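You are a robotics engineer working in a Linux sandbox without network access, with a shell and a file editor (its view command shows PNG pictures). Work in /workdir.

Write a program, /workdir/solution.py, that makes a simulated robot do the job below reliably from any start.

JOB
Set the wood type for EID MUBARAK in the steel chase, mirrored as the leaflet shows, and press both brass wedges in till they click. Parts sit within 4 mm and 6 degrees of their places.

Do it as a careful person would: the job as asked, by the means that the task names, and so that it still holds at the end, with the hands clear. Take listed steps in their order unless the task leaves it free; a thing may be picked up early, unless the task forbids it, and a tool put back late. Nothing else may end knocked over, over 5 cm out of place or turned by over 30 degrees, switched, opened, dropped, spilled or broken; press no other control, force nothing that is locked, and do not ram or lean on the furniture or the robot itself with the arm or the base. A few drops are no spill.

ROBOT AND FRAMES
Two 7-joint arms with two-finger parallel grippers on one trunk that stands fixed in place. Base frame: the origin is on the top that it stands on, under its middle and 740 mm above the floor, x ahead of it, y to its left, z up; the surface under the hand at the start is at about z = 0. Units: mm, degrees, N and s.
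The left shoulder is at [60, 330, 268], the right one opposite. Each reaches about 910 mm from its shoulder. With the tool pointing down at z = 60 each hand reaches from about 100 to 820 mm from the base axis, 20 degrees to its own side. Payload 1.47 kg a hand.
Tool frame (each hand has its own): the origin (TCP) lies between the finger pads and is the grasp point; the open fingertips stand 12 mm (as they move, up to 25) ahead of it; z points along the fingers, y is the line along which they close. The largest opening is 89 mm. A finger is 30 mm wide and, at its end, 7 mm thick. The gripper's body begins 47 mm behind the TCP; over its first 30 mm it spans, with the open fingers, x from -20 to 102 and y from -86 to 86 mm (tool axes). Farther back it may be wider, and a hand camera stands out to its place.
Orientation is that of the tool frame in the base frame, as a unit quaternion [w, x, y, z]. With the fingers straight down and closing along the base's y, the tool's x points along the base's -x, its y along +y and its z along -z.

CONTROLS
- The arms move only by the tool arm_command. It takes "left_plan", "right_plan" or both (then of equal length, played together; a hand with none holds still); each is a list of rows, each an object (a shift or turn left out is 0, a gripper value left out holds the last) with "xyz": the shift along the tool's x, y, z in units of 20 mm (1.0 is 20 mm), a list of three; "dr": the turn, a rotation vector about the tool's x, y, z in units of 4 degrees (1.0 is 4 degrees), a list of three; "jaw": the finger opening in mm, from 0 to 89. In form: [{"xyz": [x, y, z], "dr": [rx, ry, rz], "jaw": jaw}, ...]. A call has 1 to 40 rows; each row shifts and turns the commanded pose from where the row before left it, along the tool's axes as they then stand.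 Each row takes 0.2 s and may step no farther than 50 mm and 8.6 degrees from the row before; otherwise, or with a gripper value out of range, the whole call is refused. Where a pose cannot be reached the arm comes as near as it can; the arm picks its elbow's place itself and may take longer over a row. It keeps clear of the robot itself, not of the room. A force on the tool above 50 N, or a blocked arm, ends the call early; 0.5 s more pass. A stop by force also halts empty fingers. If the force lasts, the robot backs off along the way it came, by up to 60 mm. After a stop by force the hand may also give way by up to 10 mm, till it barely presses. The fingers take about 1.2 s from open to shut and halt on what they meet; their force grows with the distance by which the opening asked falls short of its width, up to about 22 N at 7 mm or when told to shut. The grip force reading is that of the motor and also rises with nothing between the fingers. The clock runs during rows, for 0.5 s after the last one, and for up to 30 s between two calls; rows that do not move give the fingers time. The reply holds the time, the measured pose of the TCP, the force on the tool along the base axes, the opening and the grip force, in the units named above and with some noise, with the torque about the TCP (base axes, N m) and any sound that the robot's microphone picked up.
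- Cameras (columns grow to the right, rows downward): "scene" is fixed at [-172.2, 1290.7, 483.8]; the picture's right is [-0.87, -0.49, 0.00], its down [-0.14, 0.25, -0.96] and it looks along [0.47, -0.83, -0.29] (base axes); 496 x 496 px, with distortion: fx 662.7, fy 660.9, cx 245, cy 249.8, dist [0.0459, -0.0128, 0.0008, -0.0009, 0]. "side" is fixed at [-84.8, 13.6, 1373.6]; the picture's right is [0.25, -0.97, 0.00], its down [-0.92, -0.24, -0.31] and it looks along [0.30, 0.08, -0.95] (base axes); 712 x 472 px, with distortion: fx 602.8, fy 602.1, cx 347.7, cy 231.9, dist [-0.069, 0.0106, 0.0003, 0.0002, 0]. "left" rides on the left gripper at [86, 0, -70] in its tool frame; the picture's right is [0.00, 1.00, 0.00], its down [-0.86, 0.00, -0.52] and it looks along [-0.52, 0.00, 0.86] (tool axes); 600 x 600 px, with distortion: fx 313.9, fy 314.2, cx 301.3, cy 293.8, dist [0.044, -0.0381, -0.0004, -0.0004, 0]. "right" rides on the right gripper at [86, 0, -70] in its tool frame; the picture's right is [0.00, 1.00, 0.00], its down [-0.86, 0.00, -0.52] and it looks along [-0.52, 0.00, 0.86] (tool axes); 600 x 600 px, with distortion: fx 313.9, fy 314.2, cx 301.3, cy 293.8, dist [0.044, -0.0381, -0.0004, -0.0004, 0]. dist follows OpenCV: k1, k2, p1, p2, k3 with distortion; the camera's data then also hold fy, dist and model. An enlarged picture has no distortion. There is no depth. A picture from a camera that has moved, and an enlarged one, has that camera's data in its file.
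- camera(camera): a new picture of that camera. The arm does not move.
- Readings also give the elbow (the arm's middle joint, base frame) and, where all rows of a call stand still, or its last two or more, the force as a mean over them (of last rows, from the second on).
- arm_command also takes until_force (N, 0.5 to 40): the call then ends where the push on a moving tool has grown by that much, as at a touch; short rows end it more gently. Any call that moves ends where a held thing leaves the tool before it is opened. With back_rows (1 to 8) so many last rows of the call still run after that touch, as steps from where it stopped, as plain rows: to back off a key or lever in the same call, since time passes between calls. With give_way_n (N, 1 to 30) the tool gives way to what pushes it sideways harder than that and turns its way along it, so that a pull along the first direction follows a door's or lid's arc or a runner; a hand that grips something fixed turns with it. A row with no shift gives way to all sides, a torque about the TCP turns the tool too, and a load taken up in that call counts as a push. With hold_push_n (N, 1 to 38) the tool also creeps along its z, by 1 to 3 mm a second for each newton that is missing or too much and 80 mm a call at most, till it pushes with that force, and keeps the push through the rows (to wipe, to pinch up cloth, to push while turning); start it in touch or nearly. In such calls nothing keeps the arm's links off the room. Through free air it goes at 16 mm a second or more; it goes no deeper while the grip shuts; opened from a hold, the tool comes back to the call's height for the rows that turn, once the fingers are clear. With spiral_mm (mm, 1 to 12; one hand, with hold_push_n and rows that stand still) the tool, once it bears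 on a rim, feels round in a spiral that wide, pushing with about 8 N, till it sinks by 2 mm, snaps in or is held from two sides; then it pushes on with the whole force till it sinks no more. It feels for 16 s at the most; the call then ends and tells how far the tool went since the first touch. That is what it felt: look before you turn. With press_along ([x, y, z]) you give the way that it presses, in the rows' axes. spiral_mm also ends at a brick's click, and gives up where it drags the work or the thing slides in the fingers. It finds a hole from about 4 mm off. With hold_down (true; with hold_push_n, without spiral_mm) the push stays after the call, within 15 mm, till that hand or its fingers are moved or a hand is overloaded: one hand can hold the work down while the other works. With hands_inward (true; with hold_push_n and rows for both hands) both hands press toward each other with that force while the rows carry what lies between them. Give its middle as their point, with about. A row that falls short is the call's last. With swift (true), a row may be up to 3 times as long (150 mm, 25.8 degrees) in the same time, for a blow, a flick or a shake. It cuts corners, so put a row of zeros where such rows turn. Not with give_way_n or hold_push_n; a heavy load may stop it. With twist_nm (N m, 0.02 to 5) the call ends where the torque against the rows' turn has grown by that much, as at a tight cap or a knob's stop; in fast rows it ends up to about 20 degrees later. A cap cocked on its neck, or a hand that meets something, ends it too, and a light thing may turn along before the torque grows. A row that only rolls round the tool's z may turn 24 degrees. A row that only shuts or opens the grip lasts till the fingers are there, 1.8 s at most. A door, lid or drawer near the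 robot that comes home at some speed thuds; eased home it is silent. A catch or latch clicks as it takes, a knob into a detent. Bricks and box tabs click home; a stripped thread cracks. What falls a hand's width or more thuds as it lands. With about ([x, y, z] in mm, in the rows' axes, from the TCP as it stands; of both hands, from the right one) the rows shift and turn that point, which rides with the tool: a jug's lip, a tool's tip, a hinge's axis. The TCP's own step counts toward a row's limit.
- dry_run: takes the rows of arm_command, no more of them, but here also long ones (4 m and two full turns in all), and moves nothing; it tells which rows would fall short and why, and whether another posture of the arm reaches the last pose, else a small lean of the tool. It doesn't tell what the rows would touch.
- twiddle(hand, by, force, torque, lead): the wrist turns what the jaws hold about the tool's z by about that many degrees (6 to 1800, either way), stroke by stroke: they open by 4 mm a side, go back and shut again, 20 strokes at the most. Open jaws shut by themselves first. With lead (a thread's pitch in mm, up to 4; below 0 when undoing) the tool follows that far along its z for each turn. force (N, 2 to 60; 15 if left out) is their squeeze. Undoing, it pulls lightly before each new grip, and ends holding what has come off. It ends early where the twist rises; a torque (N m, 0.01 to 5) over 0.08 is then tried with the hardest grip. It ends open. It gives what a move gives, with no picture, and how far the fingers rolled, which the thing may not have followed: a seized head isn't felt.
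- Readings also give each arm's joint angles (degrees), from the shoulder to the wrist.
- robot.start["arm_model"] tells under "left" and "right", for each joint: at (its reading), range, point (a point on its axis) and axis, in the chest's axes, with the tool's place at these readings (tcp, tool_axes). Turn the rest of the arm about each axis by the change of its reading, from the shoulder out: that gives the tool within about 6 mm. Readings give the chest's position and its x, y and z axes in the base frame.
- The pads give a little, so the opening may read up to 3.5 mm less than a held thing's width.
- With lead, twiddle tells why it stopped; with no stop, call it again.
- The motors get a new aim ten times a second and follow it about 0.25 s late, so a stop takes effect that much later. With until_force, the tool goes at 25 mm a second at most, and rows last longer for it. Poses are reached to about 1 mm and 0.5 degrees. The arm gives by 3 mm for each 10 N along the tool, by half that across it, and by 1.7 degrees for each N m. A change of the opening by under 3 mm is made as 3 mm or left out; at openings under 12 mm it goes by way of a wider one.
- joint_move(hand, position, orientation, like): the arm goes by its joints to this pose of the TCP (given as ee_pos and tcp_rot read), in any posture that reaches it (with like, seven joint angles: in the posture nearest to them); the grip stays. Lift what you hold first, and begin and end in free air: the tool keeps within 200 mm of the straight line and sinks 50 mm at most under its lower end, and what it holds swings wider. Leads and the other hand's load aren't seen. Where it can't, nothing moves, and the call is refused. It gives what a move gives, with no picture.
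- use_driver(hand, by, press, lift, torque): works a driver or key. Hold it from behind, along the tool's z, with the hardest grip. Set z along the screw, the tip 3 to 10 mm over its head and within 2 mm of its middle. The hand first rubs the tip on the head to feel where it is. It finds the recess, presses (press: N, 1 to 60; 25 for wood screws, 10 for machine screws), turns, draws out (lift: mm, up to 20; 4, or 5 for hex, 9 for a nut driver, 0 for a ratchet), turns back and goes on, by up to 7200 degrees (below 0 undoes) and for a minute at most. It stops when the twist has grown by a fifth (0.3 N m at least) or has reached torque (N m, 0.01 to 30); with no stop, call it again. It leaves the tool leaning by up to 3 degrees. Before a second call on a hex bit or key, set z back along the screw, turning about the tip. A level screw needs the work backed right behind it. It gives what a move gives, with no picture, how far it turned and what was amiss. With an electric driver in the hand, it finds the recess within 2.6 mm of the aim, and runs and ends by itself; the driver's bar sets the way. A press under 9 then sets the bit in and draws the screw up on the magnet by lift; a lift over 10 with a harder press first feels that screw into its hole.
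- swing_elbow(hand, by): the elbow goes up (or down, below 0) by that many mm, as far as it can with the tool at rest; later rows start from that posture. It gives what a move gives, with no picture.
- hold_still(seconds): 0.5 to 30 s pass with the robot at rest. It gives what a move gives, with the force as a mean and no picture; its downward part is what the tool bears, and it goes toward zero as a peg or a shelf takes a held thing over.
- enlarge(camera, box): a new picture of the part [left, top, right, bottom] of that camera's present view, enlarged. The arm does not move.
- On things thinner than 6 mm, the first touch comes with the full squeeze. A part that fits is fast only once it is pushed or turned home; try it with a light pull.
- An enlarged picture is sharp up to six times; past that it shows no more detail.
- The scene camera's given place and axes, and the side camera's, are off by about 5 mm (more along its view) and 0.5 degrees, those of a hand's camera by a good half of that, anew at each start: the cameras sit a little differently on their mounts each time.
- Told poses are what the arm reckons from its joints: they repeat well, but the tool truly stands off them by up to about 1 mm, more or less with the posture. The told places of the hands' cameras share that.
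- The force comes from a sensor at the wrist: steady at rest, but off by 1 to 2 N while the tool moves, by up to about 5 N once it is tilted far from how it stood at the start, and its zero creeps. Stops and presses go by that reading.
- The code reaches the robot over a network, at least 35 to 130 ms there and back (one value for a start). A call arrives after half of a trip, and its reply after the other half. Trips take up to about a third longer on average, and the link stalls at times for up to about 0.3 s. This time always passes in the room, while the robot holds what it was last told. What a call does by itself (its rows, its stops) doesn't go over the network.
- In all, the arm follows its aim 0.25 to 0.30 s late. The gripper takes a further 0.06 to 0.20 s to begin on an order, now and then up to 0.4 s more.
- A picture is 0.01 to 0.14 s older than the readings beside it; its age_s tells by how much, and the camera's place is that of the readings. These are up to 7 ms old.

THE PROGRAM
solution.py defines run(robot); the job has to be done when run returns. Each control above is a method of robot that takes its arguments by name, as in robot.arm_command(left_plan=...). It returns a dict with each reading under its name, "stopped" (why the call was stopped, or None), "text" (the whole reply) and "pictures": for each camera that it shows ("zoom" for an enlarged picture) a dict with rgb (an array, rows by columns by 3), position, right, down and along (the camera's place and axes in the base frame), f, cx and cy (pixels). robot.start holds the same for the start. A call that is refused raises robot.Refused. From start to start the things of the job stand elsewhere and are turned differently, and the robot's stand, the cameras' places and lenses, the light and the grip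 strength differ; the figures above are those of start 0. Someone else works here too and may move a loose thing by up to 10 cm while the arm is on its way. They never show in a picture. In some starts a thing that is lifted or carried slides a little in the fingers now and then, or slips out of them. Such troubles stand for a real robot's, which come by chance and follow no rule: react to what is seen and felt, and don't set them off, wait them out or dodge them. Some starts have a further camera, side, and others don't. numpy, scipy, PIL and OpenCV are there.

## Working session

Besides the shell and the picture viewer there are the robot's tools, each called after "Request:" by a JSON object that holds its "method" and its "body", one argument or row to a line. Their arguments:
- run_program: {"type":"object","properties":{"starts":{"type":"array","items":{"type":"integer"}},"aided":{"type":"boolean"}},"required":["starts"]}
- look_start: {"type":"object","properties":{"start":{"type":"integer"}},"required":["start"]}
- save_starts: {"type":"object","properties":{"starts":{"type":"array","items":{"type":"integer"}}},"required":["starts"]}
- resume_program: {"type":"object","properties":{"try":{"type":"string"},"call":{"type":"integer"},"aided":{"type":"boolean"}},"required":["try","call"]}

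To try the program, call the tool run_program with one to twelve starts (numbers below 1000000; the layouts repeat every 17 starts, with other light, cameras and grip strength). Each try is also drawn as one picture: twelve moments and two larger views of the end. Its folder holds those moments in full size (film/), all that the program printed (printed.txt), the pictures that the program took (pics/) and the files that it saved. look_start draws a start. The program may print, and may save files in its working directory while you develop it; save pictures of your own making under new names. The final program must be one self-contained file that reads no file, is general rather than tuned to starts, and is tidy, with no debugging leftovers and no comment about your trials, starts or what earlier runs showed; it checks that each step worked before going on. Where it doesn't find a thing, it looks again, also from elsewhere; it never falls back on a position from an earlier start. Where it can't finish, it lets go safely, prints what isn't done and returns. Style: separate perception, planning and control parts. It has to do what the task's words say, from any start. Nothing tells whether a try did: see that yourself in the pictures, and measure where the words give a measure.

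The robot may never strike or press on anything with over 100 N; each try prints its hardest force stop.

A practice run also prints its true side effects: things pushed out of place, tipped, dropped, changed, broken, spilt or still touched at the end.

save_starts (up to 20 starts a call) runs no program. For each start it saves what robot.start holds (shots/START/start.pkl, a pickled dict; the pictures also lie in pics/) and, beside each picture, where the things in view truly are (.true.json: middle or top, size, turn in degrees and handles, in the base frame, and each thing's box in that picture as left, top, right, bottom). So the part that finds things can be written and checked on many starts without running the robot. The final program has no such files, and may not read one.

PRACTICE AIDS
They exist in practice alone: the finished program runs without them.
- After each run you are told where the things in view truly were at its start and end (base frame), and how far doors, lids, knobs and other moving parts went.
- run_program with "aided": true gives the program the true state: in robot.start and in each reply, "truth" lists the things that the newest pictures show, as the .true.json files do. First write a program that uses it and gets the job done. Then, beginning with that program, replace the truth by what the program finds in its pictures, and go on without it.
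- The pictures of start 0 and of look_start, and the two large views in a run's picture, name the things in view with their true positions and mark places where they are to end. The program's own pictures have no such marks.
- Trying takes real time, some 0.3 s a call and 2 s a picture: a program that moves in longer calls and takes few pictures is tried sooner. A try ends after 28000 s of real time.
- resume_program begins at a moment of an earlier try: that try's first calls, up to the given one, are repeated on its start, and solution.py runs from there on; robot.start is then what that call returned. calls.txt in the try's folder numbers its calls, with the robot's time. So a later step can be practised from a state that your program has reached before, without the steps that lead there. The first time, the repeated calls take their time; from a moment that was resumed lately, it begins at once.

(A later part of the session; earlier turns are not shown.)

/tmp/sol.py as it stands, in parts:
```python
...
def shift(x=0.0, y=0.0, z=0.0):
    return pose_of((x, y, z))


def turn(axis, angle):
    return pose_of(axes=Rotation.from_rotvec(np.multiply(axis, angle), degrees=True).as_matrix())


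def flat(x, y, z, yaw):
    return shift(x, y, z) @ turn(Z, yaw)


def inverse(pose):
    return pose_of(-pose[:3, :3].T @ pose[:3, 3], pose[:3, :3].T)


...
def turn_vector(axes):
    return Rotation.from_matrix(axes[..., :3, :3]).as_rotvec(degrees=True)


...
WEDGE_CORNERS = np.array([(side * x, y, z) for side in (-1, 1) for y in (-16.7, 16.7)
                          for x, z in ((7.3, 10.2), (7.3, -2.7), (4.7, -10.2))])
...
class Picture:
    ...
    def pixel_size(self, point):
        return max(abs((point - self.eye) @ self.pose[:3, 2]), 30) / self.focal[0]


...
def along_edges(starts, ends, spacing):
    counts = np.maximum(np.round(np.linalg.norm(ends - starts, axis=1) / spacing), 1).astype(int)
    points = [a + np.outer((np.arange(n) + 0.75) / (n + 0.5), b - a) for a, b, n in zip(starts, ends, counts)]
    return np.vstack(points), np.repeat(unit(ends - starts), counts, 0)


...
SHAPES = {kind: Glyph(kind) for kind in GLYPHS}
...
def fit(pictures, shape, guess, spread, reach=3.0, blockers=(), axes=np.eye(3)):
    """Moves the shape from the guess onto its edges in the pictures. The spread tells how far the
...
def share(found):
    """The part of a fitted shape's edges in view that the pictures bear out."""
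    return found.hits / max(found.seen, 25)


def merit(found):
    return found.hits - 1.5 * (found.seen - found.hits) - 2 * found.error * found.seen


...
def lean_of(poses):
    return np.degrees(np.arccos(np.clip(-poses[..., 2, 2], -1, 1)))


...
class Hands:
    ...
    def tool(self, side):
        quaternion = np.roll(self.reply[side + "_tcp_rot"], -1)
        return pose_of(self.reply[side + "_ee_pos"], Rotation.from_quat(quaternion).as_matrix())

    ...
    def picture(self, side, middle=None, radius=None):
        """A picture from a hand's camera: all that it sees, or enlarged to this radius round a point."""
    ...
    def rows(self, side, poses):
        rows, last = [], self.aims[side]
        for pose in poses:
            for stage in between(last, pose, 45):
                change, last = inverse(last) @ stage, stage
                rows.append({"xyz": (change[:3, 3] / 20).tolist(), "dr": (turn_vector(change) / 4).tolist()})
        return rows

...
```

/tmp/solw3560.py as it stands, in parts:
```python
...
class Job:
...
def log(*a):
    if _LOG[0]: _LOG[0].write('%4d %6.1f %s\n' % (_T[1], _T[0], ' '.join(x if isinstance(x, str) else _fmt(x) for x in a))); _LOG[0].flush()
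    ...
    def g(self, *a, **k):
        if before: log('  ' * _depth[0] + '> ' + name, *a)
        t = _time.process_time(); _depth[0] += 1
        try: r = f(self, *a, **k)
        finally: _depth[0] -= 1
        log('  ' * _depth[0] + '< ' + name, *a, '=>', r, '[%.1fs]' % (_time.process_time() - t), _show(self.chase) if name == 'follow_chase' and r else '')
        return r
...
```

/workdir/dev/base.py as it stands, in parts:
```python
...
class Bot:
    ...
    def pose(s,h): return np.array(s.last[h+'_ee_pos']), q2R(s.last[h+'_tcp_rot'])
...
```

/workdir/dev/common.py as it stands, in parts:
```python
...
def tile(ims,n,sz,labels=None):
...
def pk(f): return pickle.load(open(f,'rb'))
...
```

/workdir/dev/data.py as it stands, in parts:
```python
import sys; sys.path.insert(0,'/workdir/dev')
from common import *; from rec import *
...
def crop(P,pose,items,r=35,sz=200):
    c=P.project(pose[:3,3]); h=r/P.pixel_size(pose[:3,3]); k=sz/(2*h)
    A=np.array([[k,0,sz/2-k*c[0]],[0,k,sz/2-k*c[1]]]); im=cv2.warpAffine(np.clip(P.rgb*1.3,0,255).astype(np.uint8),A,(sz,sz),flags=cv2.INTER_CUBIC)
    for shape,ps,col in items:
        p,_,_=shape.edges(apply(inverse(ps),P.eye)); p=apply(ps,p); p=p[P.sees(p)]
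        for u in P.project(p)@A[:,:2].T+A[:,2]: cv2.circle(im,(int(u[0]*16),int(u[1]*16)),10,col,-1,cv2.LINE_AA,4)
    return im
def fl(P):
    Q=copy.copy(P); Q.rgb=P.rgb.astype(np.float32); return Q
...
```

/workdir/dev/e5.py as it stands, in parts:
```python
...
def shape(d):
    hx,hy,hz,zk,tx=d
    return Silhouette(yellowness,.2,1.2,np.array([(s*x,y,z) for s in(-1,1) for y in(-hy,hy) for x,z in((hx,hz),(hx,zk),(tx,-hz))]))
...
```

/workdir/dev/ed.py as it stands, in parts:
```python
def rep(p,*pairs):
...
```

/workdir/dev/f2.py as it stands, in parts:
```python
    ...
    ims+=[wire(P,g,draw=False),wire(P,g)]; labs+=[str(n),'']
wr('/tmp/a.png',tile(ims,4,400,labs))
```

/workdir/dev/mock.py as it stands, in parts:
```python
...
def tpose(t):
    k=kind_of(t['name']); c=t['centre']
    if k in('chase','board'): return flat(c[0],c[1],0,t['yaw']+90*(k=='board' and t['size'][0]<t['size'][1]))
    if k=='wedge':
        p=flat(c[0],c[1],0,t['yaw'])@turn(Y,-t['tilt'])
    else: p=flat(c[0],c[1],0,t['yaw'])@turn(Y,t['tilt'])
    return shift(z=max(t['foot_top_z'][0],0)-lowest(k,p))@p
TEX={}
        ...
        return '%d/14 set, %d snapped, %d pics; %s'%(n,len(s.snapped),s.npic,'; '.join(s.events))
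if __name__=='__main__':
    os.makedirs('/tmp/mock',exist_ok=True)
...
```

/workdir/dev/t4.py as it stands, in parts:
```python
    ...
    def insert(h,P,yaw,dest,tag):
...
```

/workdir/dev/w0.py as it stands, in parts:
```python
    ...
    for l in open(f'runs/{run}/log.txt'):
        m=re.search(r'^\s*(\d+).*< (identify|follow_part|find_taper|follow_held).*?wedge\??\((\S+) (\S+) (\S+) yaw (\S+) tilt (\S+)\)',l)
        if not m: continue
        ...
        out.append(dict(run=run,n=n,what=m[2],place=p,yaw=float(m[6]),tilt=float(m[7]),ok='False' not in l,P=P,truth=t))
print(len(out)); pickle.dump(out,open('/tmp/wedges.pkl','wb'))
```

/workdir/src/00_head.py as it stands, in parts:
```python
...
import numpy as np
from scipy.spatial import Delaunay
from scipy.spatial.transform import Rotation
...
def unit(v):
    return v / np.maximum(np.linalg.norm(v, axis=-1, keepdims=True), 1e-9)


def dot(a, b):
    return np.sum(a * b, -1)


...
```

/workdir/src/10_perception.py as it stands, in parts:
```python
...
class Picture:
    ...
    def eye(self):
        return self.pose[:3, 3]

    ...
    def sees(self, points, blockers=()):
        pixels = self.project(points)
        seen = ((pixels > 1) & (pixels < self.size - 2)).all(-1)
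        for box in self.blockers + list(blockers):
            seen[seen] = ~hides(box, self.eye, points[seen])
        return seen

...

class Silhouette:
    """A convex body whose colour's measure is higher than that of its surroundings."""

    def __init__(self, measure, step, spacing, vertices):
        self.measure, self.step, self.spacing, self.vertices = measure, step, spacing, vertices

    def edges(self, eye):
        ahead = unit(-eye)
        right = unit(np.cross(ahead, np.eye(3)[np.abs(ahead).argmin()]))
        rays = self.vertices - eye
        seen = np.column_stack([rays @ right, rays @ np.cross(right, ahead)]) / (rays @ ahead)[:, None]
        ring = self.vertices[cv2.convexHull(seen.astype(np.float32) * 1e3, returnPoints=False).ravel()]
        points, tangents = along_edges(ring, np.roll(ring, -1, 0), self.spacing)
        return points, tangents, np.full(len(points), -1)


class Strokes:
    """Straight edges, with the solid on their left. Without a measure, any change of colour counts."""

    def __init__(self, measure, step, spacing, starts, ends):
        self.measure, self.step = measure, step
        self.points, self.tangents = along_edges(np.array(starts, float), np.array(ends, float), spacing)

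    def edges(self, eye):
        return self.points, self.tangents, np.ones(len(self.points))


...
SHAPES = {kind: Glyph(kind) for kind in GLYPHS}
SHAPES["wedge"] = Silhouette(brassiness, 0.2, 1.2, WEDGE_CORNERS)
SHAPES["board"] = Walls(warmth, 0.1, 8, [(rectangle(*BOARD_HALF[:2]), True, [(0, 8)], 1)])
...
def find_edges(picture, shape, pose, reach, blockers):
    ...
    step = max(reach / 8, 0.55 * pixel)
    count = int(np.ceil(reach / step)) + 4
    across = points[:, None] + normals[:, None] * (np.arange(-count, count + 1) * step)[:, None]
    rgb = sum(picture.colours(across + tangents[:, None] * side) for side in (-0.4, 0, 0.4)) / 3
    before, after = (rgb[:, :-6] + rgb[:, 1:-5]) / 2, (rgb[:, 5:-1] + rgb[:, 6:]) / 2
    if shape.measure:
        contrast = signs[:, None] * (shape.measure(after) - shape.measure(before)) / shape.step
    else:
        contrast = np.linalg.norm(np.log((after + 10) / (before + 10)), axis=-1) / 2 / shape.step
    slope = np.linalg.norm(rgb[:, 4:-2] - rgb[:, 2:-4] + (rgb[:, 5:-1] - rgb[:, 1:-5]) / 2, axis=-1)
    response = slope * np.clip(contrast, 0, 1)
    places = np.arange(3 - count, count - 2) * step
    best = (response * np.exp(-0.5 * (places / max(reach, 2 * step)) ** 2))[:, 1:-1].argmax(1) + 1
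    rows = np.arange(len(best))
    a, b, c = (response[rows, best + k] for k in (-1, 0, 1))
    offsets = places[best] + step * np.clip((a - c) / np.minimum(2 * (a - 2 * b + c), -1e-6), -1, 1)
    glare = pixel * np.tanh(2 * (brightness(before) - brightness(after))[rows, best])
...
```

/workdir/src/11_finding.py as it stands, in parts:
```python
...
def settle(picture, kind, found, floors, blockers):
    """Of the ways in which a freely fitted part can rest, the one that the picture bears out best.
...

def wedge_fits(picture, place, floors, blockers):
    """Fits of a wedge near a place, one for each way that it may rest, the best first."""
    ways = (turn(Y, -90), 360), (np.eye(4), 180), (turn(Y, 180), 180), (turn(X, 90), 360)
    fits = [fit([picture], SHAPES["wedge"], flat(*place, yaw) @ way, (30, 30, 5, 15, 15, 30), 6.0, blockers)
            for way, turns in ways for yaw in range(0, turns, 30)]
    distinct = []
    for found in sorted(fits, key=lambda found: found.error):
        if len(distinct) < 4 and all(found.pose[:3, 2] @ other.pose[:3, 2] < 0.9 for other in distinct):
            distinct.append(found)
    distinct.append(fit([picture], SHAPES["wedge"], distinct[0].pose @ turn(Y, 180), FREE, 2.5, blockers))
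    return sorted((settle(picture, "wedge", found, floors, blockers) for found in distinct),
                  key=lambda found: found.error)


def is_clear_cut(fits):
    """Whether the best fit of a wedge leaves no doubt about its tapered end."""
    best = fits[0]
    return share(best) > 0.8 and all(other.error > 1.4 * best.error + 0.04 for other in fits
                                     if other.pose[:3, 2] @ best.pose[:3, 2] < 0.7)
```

```bash
cd /workdir && cat > dev/w1.py <<'E'
import sys,re; sys.path.insert(0,'/workdir/dev')
from data import *
from scipy.spatial import ConvexHull
class Facets:
    def __init__(self, step, spacing, vertices):
        self.measure, self.step = None, step
        self.planes = np.unique(ConvexHull(vertices).equations.round(4), axis=0)
        on = np.abs(vertices @ self.planes[:, :3].T + self.planes[:, 3]) < 0.01
        pairs = [(a, b) for a, b in itertools.combinations(range(len(vertices)), 2) if np.sum(on[a] & on[b]) == 2]
        lines = [along_edges(vertices[[a]], vertices[[b]], spacing) for a, b in pairs]
        self.points, self.tangents = map(np.concatenate, zip(*lines))
        self.faces = np.concatenate([np.tile(on[a] & on[b], (len(line[0]), 1)) for (a, b), line in zip(pairs, lines)])
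    def edges(self, eye):
        seen = (self.faces & (self.planes[:, :3] @ eye + self.planes[:, 3] > 0)).any(1)
        return self.points[seen], self.tangents[seen], np.ones(seen.sum())
SIL=SHAPES['wedge']
def true_pose(t):
    c=t['centre']; p=flat(c[0],c[1],sum(t['foot_top_z'])/2,t['yaw'])
    return p@turn(Y,180) if t['tilt']>170 else p@turn(Y,-t['tilt'])
W=pk('/tmp/wedges.pkl')
if __name__=='__main__':
    ims=[];labs=[]
    F=Facets(float(sys.argv[1]),1.2,WEDGE_CORNERS)
    rng=np.random.default_rng(0)
    sel=[w for w in W if w['P'].pixel_size(w['place'])<.75 and w['truth'] and w['what']!='follow_held']
    print(len(sel))
    for i in rng.permutation(len(sel))[:24]:
        w=sel[i]; P=fl(w['P']); g=true_pose(w['truth']); g[:2,3]=w['place'][:2]
        res=[]
        for q in (g,g@turn(Y,180)):
            a=fit([P],SIL,q,(30,30,1,1,1,30),4.0); f=fit([P],F,a.pose,(30,30,1,1,1,30),2.0); res.append((a,f))
        print(w['run'][-7:],w['n'],'px %.2f'%P.pixel_size(w['place']),' | '.join('sil %.2f %.2f fac %.2f %.2f'%(share(a),a.error,share(f),f.error) for a,f in res))
        ims.append(crop(P,g,[(F,res[0][1].pose,(255,0,0))],28,200)); labs.append(str(w['n']))
    wr('/tmp/a.png',tile(ims,8,200,labs))
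E
python3 dev/w1.py 0.06
```

```text
167
_start8 305 px 0.28 sil 0.58 0.35 fac 0.92 0.14 | sil 0.40 0.43 fac 0.81 0.19
_start9 308 px 0.28 sil 1.00 0.05 fac 0.80 0.18 | sil 0.97 0.11 fac 0.67 0.27
start10 185 px 0.18 sil 0.93 0.10 fac 0.85 0.14 | sil 0.63 0.31 fac 0.47 0.37
_start8 441 px 0.19 sil 0.59 0.33 fac 0.98 0.11 | sil 0.43 0.43 fac 0.89 0.14
start10 214 px 0.18 sil 1.00 0.03 fac 0.82 0.14 | sil 0.82 0.16 fac 0.66 0.25
_start8 412 px 0.19 sil 0.50 0.38 fac 0.95 0.13 | sil 0.34 0.46 fac 0.82 0.17
_start8 403 px 0.19 sil 0.58 0.33 fac 0.96 0.11 | sil 0.45 0.40 fac 0.86 0.15
_start8 410 px 0.28 sil 0.57 0.35 fac 0.90 0.15 | sil 0.40 0.45 fac 0.84 0.19
_start8 461 px 0.28 sil 0.49 0.35 fac 0.76 0.23 | sil 0.37 0.42 fac 0.70 0.26
_start8 337 px 0.19 sil 0.46 0.38 fac 0.95 0.12 | sil 0.31 0.47 fac 0.89 0.13
_start8 335 px 0.19 sil 0.52 0.37 fac 0.96 0.12 | sil 0.34 0.45 fac 0.84 0.16
_start2 173 px 0.18 sil 0.98 0.07 fac 0.67 0.27 | sil 0.79 0.20 fac 0.60 0.32
_start8 370 px 0.19 sil 0.46 0.38 fac 0.95 0.12 | sil 0.44 0.41 fac 0.89 0.14
_start8 313 px 0.19 sil 0.48 0.39 fac 0.95 0.14 | sil 0.32 0.45 fac 0.84 0.16
_start8 457 px 0.19 sil 0.59 0.33 fac 0.96 0.11 | sil 0.43 0.42 fac 0.88 0.14
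_start9 12 px 0.28 sil 0.85 0.14 fac 0.90 0.12 | sil 0.64 0.27 fac 0.64 0.28
_start8 328 px 0.35 sil 0.60 0.32 fac 0.91 0.14 | sil 0.42 0.44 fac 0.84 0.19
_start8 350 px 0.18 sil 0.93 0.09 fac 0.79 0.18 | sil 0.63 0.26 fac 0.75 0.22
_start8 392 px 0.19 sil 0.45 0.38 fac 0.96 0.12 | sil 0.44 0.41 fac 0.90 0.13
_start7 111 px 0.18 sil 0.96 0.07 fac 0.77 0.19 | sil 0.77 0.19 fac 0.62 0.28
start12 290 px 0.18 sil 0.97 0.10 fac 0.87 0.17 | sil 0.77 0.22 fac 0.71 0.25
_start8 315 px 0.19 sil 0.44 0.39 fac 0.96 0.11 | sil 0.46 0.40 fac 0.90 0.13
_start1 112 px 0.34 sil 0.92 0.11 fac 0.83 0.15 | sil 0.76 0.23 fac 0.61 0.30
start12 7 px 0.30 sil 0.80 0.17 fac 0.87 0.14 | sil 0.78 0.20 fac 0.72 0.24
```

View /tmp/a.png

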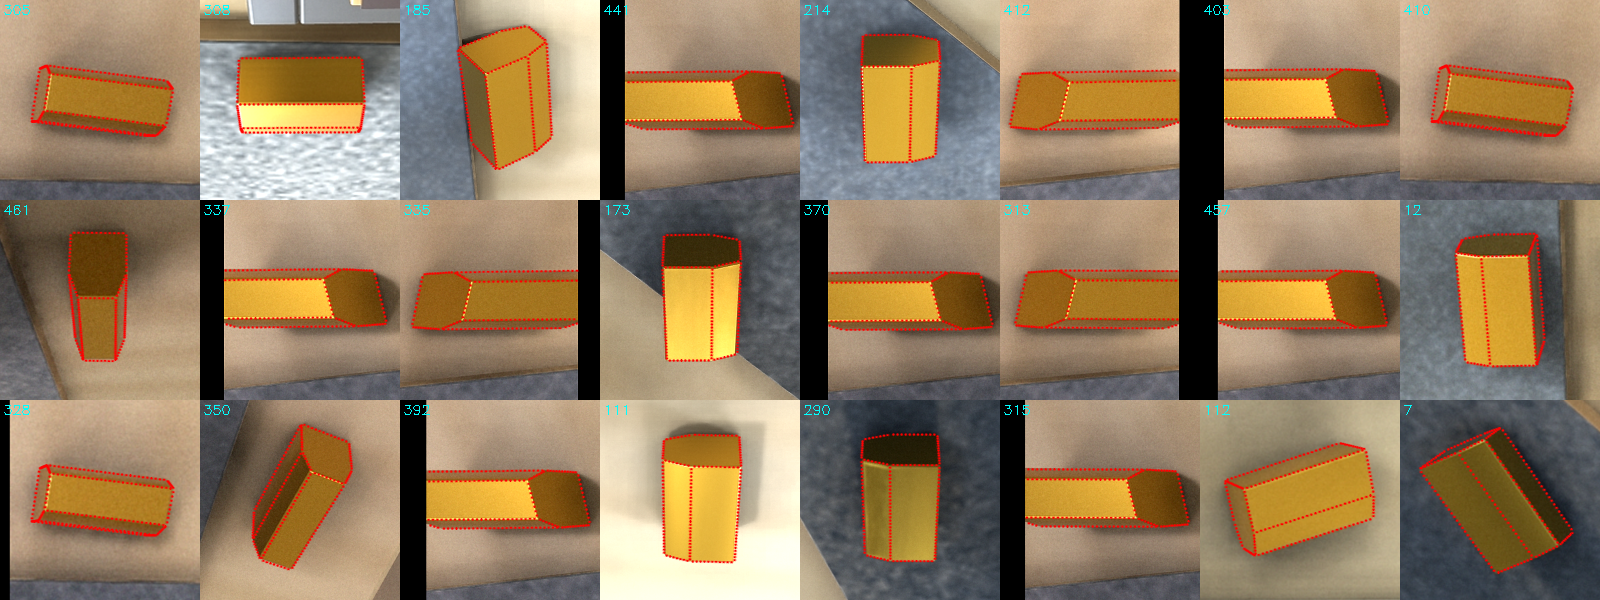

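```bash
cd /workdir && cp -r src /tmp/src_013 && cat dev/ed.py && python3 - <<'E'
import sys; sys.path.insert(0,'dev')
from ed import rep
rep('src/00_head.py','from scipy.spatial import Delaunay','from scipy.spatial import ConvexHull, Delaunay')
rep('src/10_perception.py',('class Silhouette:','class Strokes:'),'''class Facets:
    """The outline of a convex body and, without a measure, also the sharp creases between its faces.
    With a measure, that of the body's colour is higher than that of its surroundings."""

    def __init__(self, measure, step, spacing, vertices):
        self.measure, self.step, self.spacing = measure, step, spacing
        self.planes = np.unique(ConvexHull(vertices).equations.round(4), axis=0)
        on = np.abs(vertices @ self.planes[:, :3].T + self.planes[:, 3]) < 0.01
        pairs = [[a, b] for a, b in itertools.combinations(range(len(vertices)), 2) if np.sum(on[a] & on[b]) == 2]
        self.ends = vertices[pairs]
        self.faces = np.array([np.flatnonzero(on[a] & on[b]) for a, b in pairs])
        self.sharp = dot(*np.swapaxes(self.planes[self.faces, :3], 0, 1)) < 0.8

    def edges(self, eye):
        facing = ((self.planes[:, :3] @ eye + self.planes[:, 3]) / np.linalg.norm(eye))[self.faces]
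        creases = (facing > 0.06).all(1) & self.sharp & (self.measure is None)
        starts, ends = np.swapaxes(self.ends[((facing > 0).sum(1) == 1) | creases], 0, 1)
        across = np.cross(unit(starts - eye), unit(ends - starts))
        points, tangents = along_edges(starts, ends, self.spacing / np.linalg.norm(across, axis=1).clip(0.05))
        return points, tangents, -np.sign(dot(np.cross(points - eye, tangents), points))


''')
rep('src/10_perception.py','SHAPES["wedge"] = Silhouette(brassiness, 0.2, 1.2, WEDGE_CORNERS)','''SHAPES["brass"] = Facets(brassiness, 0.2, 1.0, WEDGE_CORNERS)
SHAPES["wedge"] = Facets(None, 0.06, 1.0, WEDGE_CORNERS)''',
'''        contrast = np.linalg.norm(np.log((after + 10) / (before + 10)), axis=-1) / 2 / shape.step''','''        contrast = np.linalg.norm(np.log((after + 10) / (before + 10)), axis=-1) / 2 / shape.step''')
E
cat > dev/w2.py <<'E'
import sys,re; sys.path.insert(0,'/workdir/dev')
from data import *
from multiprocessing import Pool
def true_pose(t):
    c=t['centre']; p=flat(c[0],c[1],sum(t['foot_top_z'])/2,t['yaw'])
    return p@turn(Y,180) if t['tilt']>170 else p@turn(Y,-t['tilt'])
W=pk('/tmp/wedges.pkl')
sel=[w for w in W if w['P'].pixel_size(w['place'])<.75 and w['what']!='follow_held' and not (w['run']=='013_start8' and w['n']>312 and w['n']%7)]
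def one(w):
    P=fl(w['P']); t=time.time(); p=w['place'].copy(); p=P.eye+(p-P.eye)*(11-P.eye[2])/(p[2]-P.eye[2])
    if not P.sees(p[None])[0]: return None
    return wedge_fits(P,p,(0,8),[]),time.time()-t
if __name__=='__main__':
    with Pool(2) as pool: R=pool.map(one,sel)
    pickle.dump(R,open('/tmp/wfits.pkl','wb')); print(len(sel),np.mean([r[1] for r in R if r]))
E
python3 - <<'E'
import sys; sys.path.insert(0,'/workdir/dev')
from ed import rep
rep('/workdir/src/11_finding.py',('def wedge_fits(','def is_clear_cut('),'''def wedge_fits(picture, place, floors, blockers):
    """Fits of a wedge near a place, one for each way that it may rest, the best first."""
    ways = (turn(Y, -90), 360), (np.eye(4), 180), (turn(Y, 180), 180), (turn(X, 90), 360)
    outlines = [fit([picture], SHAPES["brass"], flat(*place, yaw) @ way, (30, 30, 5, 15, 15, 30), 6.0, blockers)
                for way, turns in ways for yaw in range(0, turns, 30)]
    guesses = [found.pose for found in distinct(outlines, 5)]
    guesses += [guess @ turn(Y, angle) for guess in guesses[:2] for angle in (90, 180, 270)]
    fits = [fit([picture], SHAPES["wedge"], guess, (30, 30, 3, 12, 12, 30), 3.0, blockers) for guess in guesses]
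    return distinct([settle(picture, "wedge", found, floors, blockers) for found in distinct(fits, 5)], 5)


def distinct(fits, most):
    """The best fits of a wedge that point different ways."""
    chosen = []
    for found in sorted(fits, key=merit, reverse=True):
        if len(chosen) < most and all(found.pose[:3, 2] @ other.pose[:3, 2] < 0.9 for other in chosen):
            chosen.append(found)
    return chosen


''')
E
OMP_NUM_THREADS=1 python3 dev/w2.py
```

```text
def rep(p,*pairs):
    p='/workdir/src/'+p if '/' not in p else p; s=open(p).read()
    for a,b in zip(pairs[::2],pairs[1::2]):
        if isinstance(a,tuple):
            i=s.index(a[0]); j=s.index(a[1],i+1) if a[1] else len(s); s=s[:i]+b+s[j:]
        else:
            assert s.count(a)==1,(s.count(a),a); s=s.replace(a,b)
    open(p,'w').write(s)
251 0.617251376231828
```

```bash
cd /workdir && cat > dev/w3.py <<'E'
import sys; sys.path.insert(0,'/workdir/dev')
from w2 import *
R=pk('/tmp/wfits.pkl'); ims=[];labs=[]; rows=[]
for w,r in zip(sel,R):
    if not r: continue
    fits=r[0]; b=fits[0]; riv=[f for f in fits if f.pose[:3,2]@b.pose[:3,2]<.7]
    margin=(merit(b)-max([merit(f) for f in riv],default=-999))/b.seen
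    if w['truth'] and not(w['tilt']<30 and w['n']>100): good=b.pose[:3,2]@true_pose(w['truth'])[:3,2]>.8
    else:
        tilt=w['tilt']
        if w['run']=='013_start6' and w['n']>=115 and w['place'][0]!=406.9: tilt=0 if w['n']<300 else 180 if w['n']>315 else 90
        good=abs(np.degrees(np.arccos(b.pose[2,2]))-tilt)<25
    rows.append((good,margin,share(b),w,b,riv))
G=np.array([r[:3] for r in rows],float)
print('n',len(G),'good',G[:,0].sum())
for th in (0,.05,.1,.15,.2,.3): 
    m=(G[:,1]>th)&(G[:,2]>.75); print(th,'sure good',(m*G[:,0]).sum(),'sure bad',(m*(1-G[:,0])).sum())
print('share pct',np.percentile(G[G[:,0]>0,2],(1,5,25,50)))
for good,margin,sh,w,b,riv in sorted(rows,key=lambda r:-r[1]):
    if not good and len(ims)<24:
        ims.append(crop(w['P'],b.pose,[(SHAPES['wedge'],b.pose,(255,0,0))],28,200)); labs.append('%s %d %.2f %.2f'%(w['run'][9:],w['n'],margin,sh))
wr('/tmp/a.png',tile(ims,8,200,labs))
E
python3 dev/w3.py
```

```text
n 251 good 210.0
0 sure good 207.0 sure bad 39.0
0.05 sure good 202.0 sure bad 31.0
0.1 sure good 195.0 sure bad 28.0
0.15 sure good 185.0 sure bad 24.0
0.2 sure good 173.0 sure bad 21.0
0.3 sure good 156.0 sure bad 19.0
share pct [0.75 0.84 0.93 0.96]
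```

View /tmp/a.png

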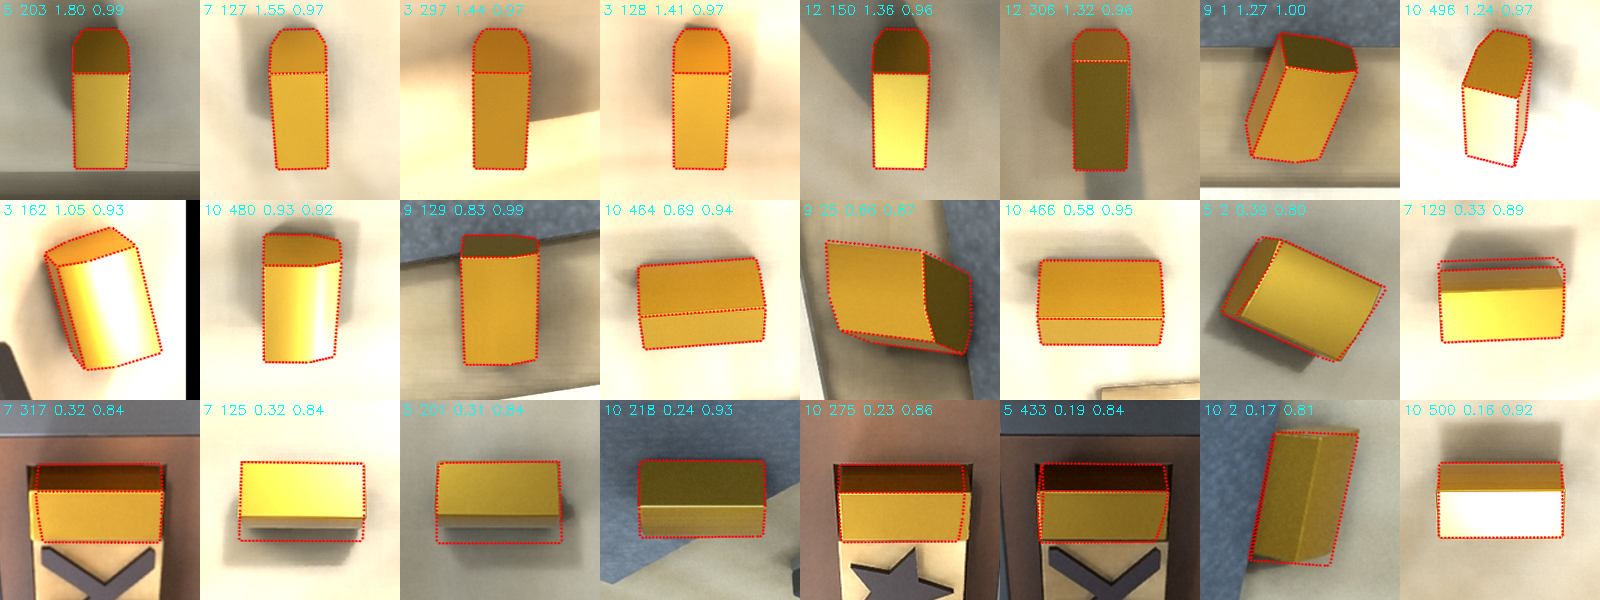

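```bash
cd /workdir && python3 - <<'E'
import sys; sys.path.insert(0,'/workdir/dev')
from ed import rep
rep('11_finding.py','''    guesses += [guess @ turn(Y, angle) for guess in guesses[:2] for angle in (90, 180, 270)]
''','''    aside = unit(np.cross(guesses[0][:3, 1], place - picture.eye))
    guesses += [shift(*offset * aside) @ guesses[0] @ turn(Y, angle) for offset in (0, 4, -4) for angle in (0, 90, 180, 270)]
''',('def is_clear_cut(',None),'''def is_clear_cut(fits):
    """Whether the best fit of a wedge leaves no doubt about its tapered end."""
    best = fits[0]
    return share(best) > 0.85 and all(merit(best) - merit(other) > 0.45 * best.seen for other in fits
                                      if other.pose[:3, 2] @ best.pose[:3, 2] < 0.7)
''')
E
OMP_NUM_THREADS=1 python3 dev/w2.py; sed -i 's/for th in (0,.05,.1,.15,.2,.3)/for th in (.2,.3,.45,.6)/; s/if not good and len/if not good and margin<.6 and len/' dev/w3.py; python3 dev/w3.py; cp /tmp/a.png /tmp/b.png
cat > dev/w4.py <<'E'
import sys; sys.path.insert(0,'/workdir/dev')
from w2 import *
for w in W:
    if w['what']!='follow_held' or w['tilt']>20 or (w['run']=='013_start6' and w['n']>340 and w['n']%3): continue
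    P=fl(w['P']); g=flat(*w['place'],w['yaw']); ax=P.tool[:3,:3]
    res=[max((fit([P],SHAPES['wedge'],q,sp,r,axes=ax) for r in (2.5,5.)),key=merit) for q,sp in ((g,(3,.5,2,.7,8,.7)),(g@turn(Y,180),(3,.5,2,.7,8,.7)))]
    a,b=res; d=inverse(g)@a.pose
    print(w['run'][4:],w['n'],'lean %.0f'%lean_of(P.tool),'%.2f %.2f margin %.2f'%(share(a),share(b),(merit(a)-merit(b))/a.seen),d[:3,3].round(1),turn_vector(d).round(1))
E
python3 dev/w4.py
```

```text
251 0.7308334344886689
n 251 good 213.0
0.2 sure good 173.0 sure bad 18.0
0.3 sure good 155.0 sure bad 17.0
0.45 sure good 121.0 sure bad 14.0
0.6 sure good 87.0 sure bad 14.0
share pct [0.75 0.84 0.93 0.96]
start0 173 lean 60 0.95 0.65 margin 1.15 [0.2 0.  0.7] [-0.  -0.9  0.1]
start0 190 lean 0 0.93 0.71 margin 0.80 [-2.1 -0.4  2. ] [ 0.1 -1.2 -0. ]
start0 250 lean 60 0.99 0.56 margin 1.78 [-0.3 -0.  -1.2] [-0.1 -2.4 -0.3]
start0 255 lean 60 0.99 0.58 margin 1.71 [-0.3 -0.1 -1.4] [-0.1 -2.5 -0.3]
start0 260 lean 60 0.98 0.57 margin 1.72 [-0.4 -0.1 -1.2] [-0.1 -2.4 -0.3]
start0 265 lean 60 0.99 0.54 margin 1.87 [-0.3 -0.1 -1.1] [-0.1 -2.  -0.2]
start0 270 lean 60 0.99 0.55 margin 1.84 [-0.3 -0.1 -1.1] [-0.1 -2.4 -0.3]
start0 275 lean 60 0.99 0.57 margin 1.77 [-0.3 -0.1 -1. ] [-0.1 -2.5 -0.2]
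start0 298 lean 15 0.99 0.75 margin 0.93 [ 0.1 -0.  -0.1] [0.4 2.5 0.2]
start0 303 lean 14 1.00 0.72 margin 1.04 [ 0.3 -0.   0.1] [0.4 1.1 0.3]
start0 308 lean 14 1.00 0.71 margin 1.06 [ 0.2 -0.   0.1] [0.4 1.1 0.2]
start0 313 lean 14 1.00 0.79 margin 0.83 [ 0.1 -0.   0. ] [0.1 0.9 0.1]
start0 318 lean 14 0.99 0.72 margin 1.01 [ 0.1 -0.1  0.1] [0.2 0.9 0.1]
start0 323 lean 13 0.99 0.72 margin 1.03 [0.2 0.  0.1] [0.2 0.5 0.2]
start0 341 lean 14 0.97 0.80 margin 0.62 [-1.2 -0.3  1.7] [ 0.3 -0.  -0.3]
start0 346 lean 14 0.87 0.80 margin 0.31 [-0.3 -0.  -0.2] [ 0.1 -0.5 -0.2]
start0 351 lean 13 0.85 0.81 margin 0.17 [-0.3  0.1 -0.1] [ 0.1 -1.5 -0.1]
start0 356 lean 13 0.91 0.78 margin 0.57 [-0.2 -0.  -0.2] [ 0.1 -1.5 -0.1]
start0 361 lean 13 0.89 0.81 margin 0.30 [-0.8 -0.2  0.7] [ 0.2 -1.2 -0.3]
start0 366 lean 12 0.76 0.80 margin -0.08 [-1.4 -0.2  1. ] [ 0.2 -1.  -0.3]
start0 388 lean 15 0.92 0.78 margin 0.62 [-1.3 -0.3  1.7] [ 0.1 -0.5 -0.1]
start0 393 lean 15 0.91 0.75 margin 0.75 [-0.6 -0.1  0.8] [-0.  -1.2  0.1]
start0 398 lean 16 0.95 0.75 margin 0.78 [-1.6 -0.2  2.5] [ 0.1  0.1 -0.1]
start0 403 lean 16 0.93 0.79 margin 0.60 [-1.3 -0.4  1.7] [ 0.2 -0.  -0.4]
start0 408 lean 15 0.94 0.84 margin 0.41 [-1.1 -0.2  1.5] [ 0.1 -0.4 -0.2]
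start0 413 lean 14 0.93 0.84 margin 0.36 [-1.1 -0.2  1.3] [ 0.1 -1.  -0.3]
start0 436 lean 15 0.99 0.79 margin 0.76 [ 0.2 -0.   0.1] [0.5 2.1 0.3]
start0 441 lean 16 0.99 0.80 margin 0.75 [ 0.3 -0.   0.1] [0.4 2.6 0.2]
start0 446 lean 16 1.00 0.78 margin 0.85 [ 0.4 -0.   0.1] [0.3 2.6 0.3]
start0 451 lean 16 0.94 0.75 margin 0.72 [ 0.2 -0.   0.1] [-0.1  2.5 -0.1]
start0 456 lean 15 0.95 0.76 margin 0.74 [ 0.2 -0.1  0.1] [0.3 2.1 0.2]
start0 461 lean 15 0.97 0.76 margin 0.78 [ 0.3 -0.1  0.1] [0.3 2.2 0.2]
start0 484 lean 0 0.99 0.75 margin 0.91 [0.6 0.  0.7] [0.2 1.5 0.2]
start0 489 lean 1 0.96 0.66 margin 1.16 [0.6 0.1 0.7] [0.2 1.6 0.3]
start0 494 lean 0 0.98 0.67 margin 1.15 [0.9 0.1 1. ] [0.2 1.6 0.3]
start0 499 lean 1 0.98 0.64 margin 1.29 [ 1.  -0.   1.1] [0.3 1.8 0.4]
start0 504 lean 1 0.98 0.67 margin 1.14 [0.5 0.1 0.6] [0.1 2.  0. ]
start0 509 lean 0 0.96 0.67 margin 1.05 [0.5 0.1 0.6] [0.1 0.8 0.1]
start0 532 lean 0 0.87 0.58 margin 1.08 [ 0.  -0.  -0.1] [ 0.2  1.7 -0.1]
start0 537 lean 2 0.86 0.69 margin 0.62 [-0.9 -0.   0.9] [ 0.4 -0.5 -0.3]
start0 542 lean 2 0.91 0.65 margin 0.93 [-0.8 -0.   0.8] [ 0.3 -0.9 -0.3]
start0 547 lean 3 0.94 0.69 margin 0.91 [-0.9  0.   0.7] [ 0.4 -1.4 -0.4]
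start0 552 lean 3 0.94 0.70 margin 0.86 [-1.2 -0.1  1. ] [ 0.3 -2.3 -0.3]
start0 557 lean 4 0.94 0.69 margin 0.89 [-1.5 -0.1  1.1] [ 0.4 -3.  -0.4]
start0 575 lean 0 0.99 0.55 margin 2.39 [-0.   0.2 -0.4] [ 1.1 -0.   0. ]
start0 580 lean 0 0.99 0.55 margin 2.55 [-0.   0.3 -0.4] [ 1.1 -0.  -0. ]
start0 585 lean 0 0.99 0.60 margin 2.00 [-0.   0.3 -0.4] [ 1.1 -0.   0. ]
start0 590 lean 1 0.99 0.61 margin 2.14 [ 0.   0.3 -0.5] [ 1.7  0.1 -0. ]
start0 595 lean 1 1.00 0.66 margin 1.65 [ 0.   0.3 -0.5] [2.2 0.  0. ]
start0 600 lean 1 0.99 0.59 margin 2.21 [-0.   0.4 -0.7] [ 1.7 -0.   0.1]
start0 618 lean 0 0.94 0.66 margin 1.01 [ 0.5 -0.1 -0.4] [ 0.2  1.2 -0.1]
start0 623 lean 0 0.93 0.65 margin 1.04 [ 0.2  0.  -0.2] [ 0.1  1.2 -0.1]
start0 628 lean 0 0.95 0.68 margin 1.04 [ 0.1 -0.  -0.2] [ 0.1  0.7 -0. ]
start0 633 lean 1 0.96 0.72 margin 0.85 [ 0.1  0.  -0.1] [0.  0.1 0. ]
start0 638 lean 1 0.96 0.71 margin 0.89 [-0. -0.  0.] [ 0.1 -0.3 -0. ]
start0 643 lean 0 0.97 0.72 margin 0.85 [-0.1  0.   0.1] [ 0. -0.  0.]
start0 661 lean 15 0.94 0.44 margin 2.74 [-0.1 -2.5  3.2] [ 5.2 -0.2  0.1]
start0 666 lean 17 0.89 0.43 margin 3.40 [-0.   0.6 -0.8] [ 2.5 -0.2  0.1]
start0 671 lean 17 0.94 0.51 margin 2.34 [-0.  -2.4  3. ] [6.9 0.1 0. ]
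start0 676 lean 17 0.89 0.53 margin 2.33 [ 0.   0.6 -0.9] [ 2.5  0.1 -0.1]
start0 681 lean 17 0.90 0.51 margin 2.47 [-0.   0.7 -0.8] [ 2.8 -0.1  0. ]
start0 686 lean 17 0.93 0.55 margin 2.00 [ 0.  -1.9  2.6] [6.7 0.1 0. ]
start3 122 lean 60 0.98 0.73 margin 0.98 [1.1 0.2 2.2] [0.  0.6 0.2]
start3 138 lean 0 0.93 0.73 margin 0.75 [-2.  -0.4  1.8] [ 0.3 -2.  -0.1]
start3 291 lean 60 0.98 0.69 margin 1.09 [ 0.1  0.  -0.1] [-0.  -0.3  0.1]
start3 307 lean 1 0.87 0.68 margin 0.69 [-1.9 -0.1  1.6] [-0.  -3.6  0.1]
start5 197 lean 60 0.95 0.53 margin 1.79 [ 0.1  0.2 -0. ] [-0.  -2.8  0.1]
start5 218 lean 0 0.96 0.76 margin 0.73 [-1.3 -0.2  1.2] [-0.  -1.3  0.1]
start5 410 lean 60 0.92 0.71 margin 0.77 [ 0.2 -0.   0.3] [-0.1 -2.1 -0. ]
start5 429 lean 1 0.91 0.71 margin 0.73 [-1.5 -0.3  1.4] [-0.  -2.6  0. ]
start4 130 lean 60 0.93 0.59 margin 1.41 [-0.2  0.2 -1.4] [ 0.1 -3.9 -0. ]
start4 147 lean 0 0.98 0.79 margin 0.72 [ 0. -0. -0.] [ 0.2 -1.1  0.1]
start6 111 lean 60 0.98 0.74 margin 0.90 [ 0.7 -0.2  2.4] [0.1 0.2 0.1]
start6 127 lean 60 0.93 0.82 margin 0.43 [ 0.5  0.1 -1.5] [-0.1 -0.1 -0.3]
start6 144 lean 15 0.97 0.83 margin 0.55 [ 0.4 -0.1  0.2] [0.4 2.  0.2]
start6 317 lean 60 0.88 0.96 margin -0.37 [-0.5  0.2  1.4] [-0.1 -2.1 -0. ]
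start6 332 lean 15 0.84 0.92 margin -0.30 [-0.3 -0.2  0.3] [  0.  -11.1  -0.1]
start6 337 lean 16 0.89 0.96 margin -0.22 [-0.6 -0.   0. ] [ 0.2 -9.6  0.1]
start6 342 lean 16 0.95 0.98 margin -0.15 [-0.1 -0.1  0.3] [ 0.1 -9.1  0. ]
start6 357 lean 18 0.95 0.97 margin -0.11 [ 0.2 -0.1  0.4] [-0.2 -6.6 -0.1]
start6 378 lean 15 0.92 0.94 margin -0.13 [-0.  -0.1  0.4] [ -0.  -11.    0.1]
start6 393 lean 19 0.96 0.97 margin -0.04 [ 0.1 -0.1  0.3] [ 0.2 -6.1  0.2]
start6 426 lean 1 0.89 0.95 margin -0.23 [-2.7 -0.3 -2.5] [ -0.  -14.   -0.1]
start7 121 lean 60 0.92 0.52 margin 1.67 [-0.2  0.1 -1.1] [-0.1 -3.1 -0. ]
start7 137 lean 0 0.96 0.75 margin 0.78 [ 0.4 -0.   0.5] [-0.2  2.  -0.1]
start7 299 lean 30 0.89 0.90 margin -0.05 [1.1 0.  0.5] [ 0.   1.2 -0.1]
start7 313 lean 0 0.92 0.70 margin 0.83 [-1.3 -0.3  1.2] [ 0.  -1.1  0. ]
start8 123 lean 60 0.93 0.61 margin 1.36 [ 0.3 -0.1  0.6] [0.1 0.3 0.1]
start8 139 lean 0 0.94 0.72 margin 0.86 [ 0.   0.  -0.1] [ 0.2  1.4 -0.2]
start9 168 lean 30 0.95 0.73 margin 0.76 [-0.4 -0.  -0.2] [-0.3  0.1 -0. ]
start9 182 lean 15 0.97 0.75 margin 0.79 [0.6 0.  0.3] [-0.1  1.8 -0.1]
start9 320 lean 60 0.96 0.68 margin 0.97 [ 0.3 -0.   2.4] [-0.1  0.8 -0.3]
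start9 339 lean 0 0.94 0.79 margin 0.62 [ 0.5 -0.2  0.6] [0.1 2.1 0.2]
start10 226 lean 60 0.99 0.78 margin 0.78 [0.5 0.2 0.7] [-0.1  0.6 -0. ]
start10 256 lean 30 0.99 0.88 margin 0.40 [0.3 0.  0.2] [-0.3 -0.1 -0.1]
start10 271 lean 0 0.95 0.71 margin 0.90 [-1.3  0.1  1.2] [-0.   0.6 -0. ]
start10 490 lean 60 1.00 0.75 margin 1.10 [-0.2 -0.1 -1.1] [ 0.  -3.1  0.1]
start10 508 lean 0 0.93 0.70 margin 0.86 [-1.3 -0.3  1.1] [-0.  -1.9  0. ]
start12 144 lean 60 0.89 0.77 margin 0.51 [-0.1  0.  -1. ] [ 0.  -4.8 -0. ]
start12 160 lean 15 0.98 0.73 margin 0.93 [-0.2  0.  -0.1] [-0.1  0.6 -0.1]
start12 300 lean 60 0.97 0.74 margin 0.89 [0.6 0.2 1.8] [-0.   0.1 -0. ]
start12 316 lean 0 0.89 0.66 margin 0.83 [-0.1 -0.   0.2] [-0.1  1.4  0.2]
```

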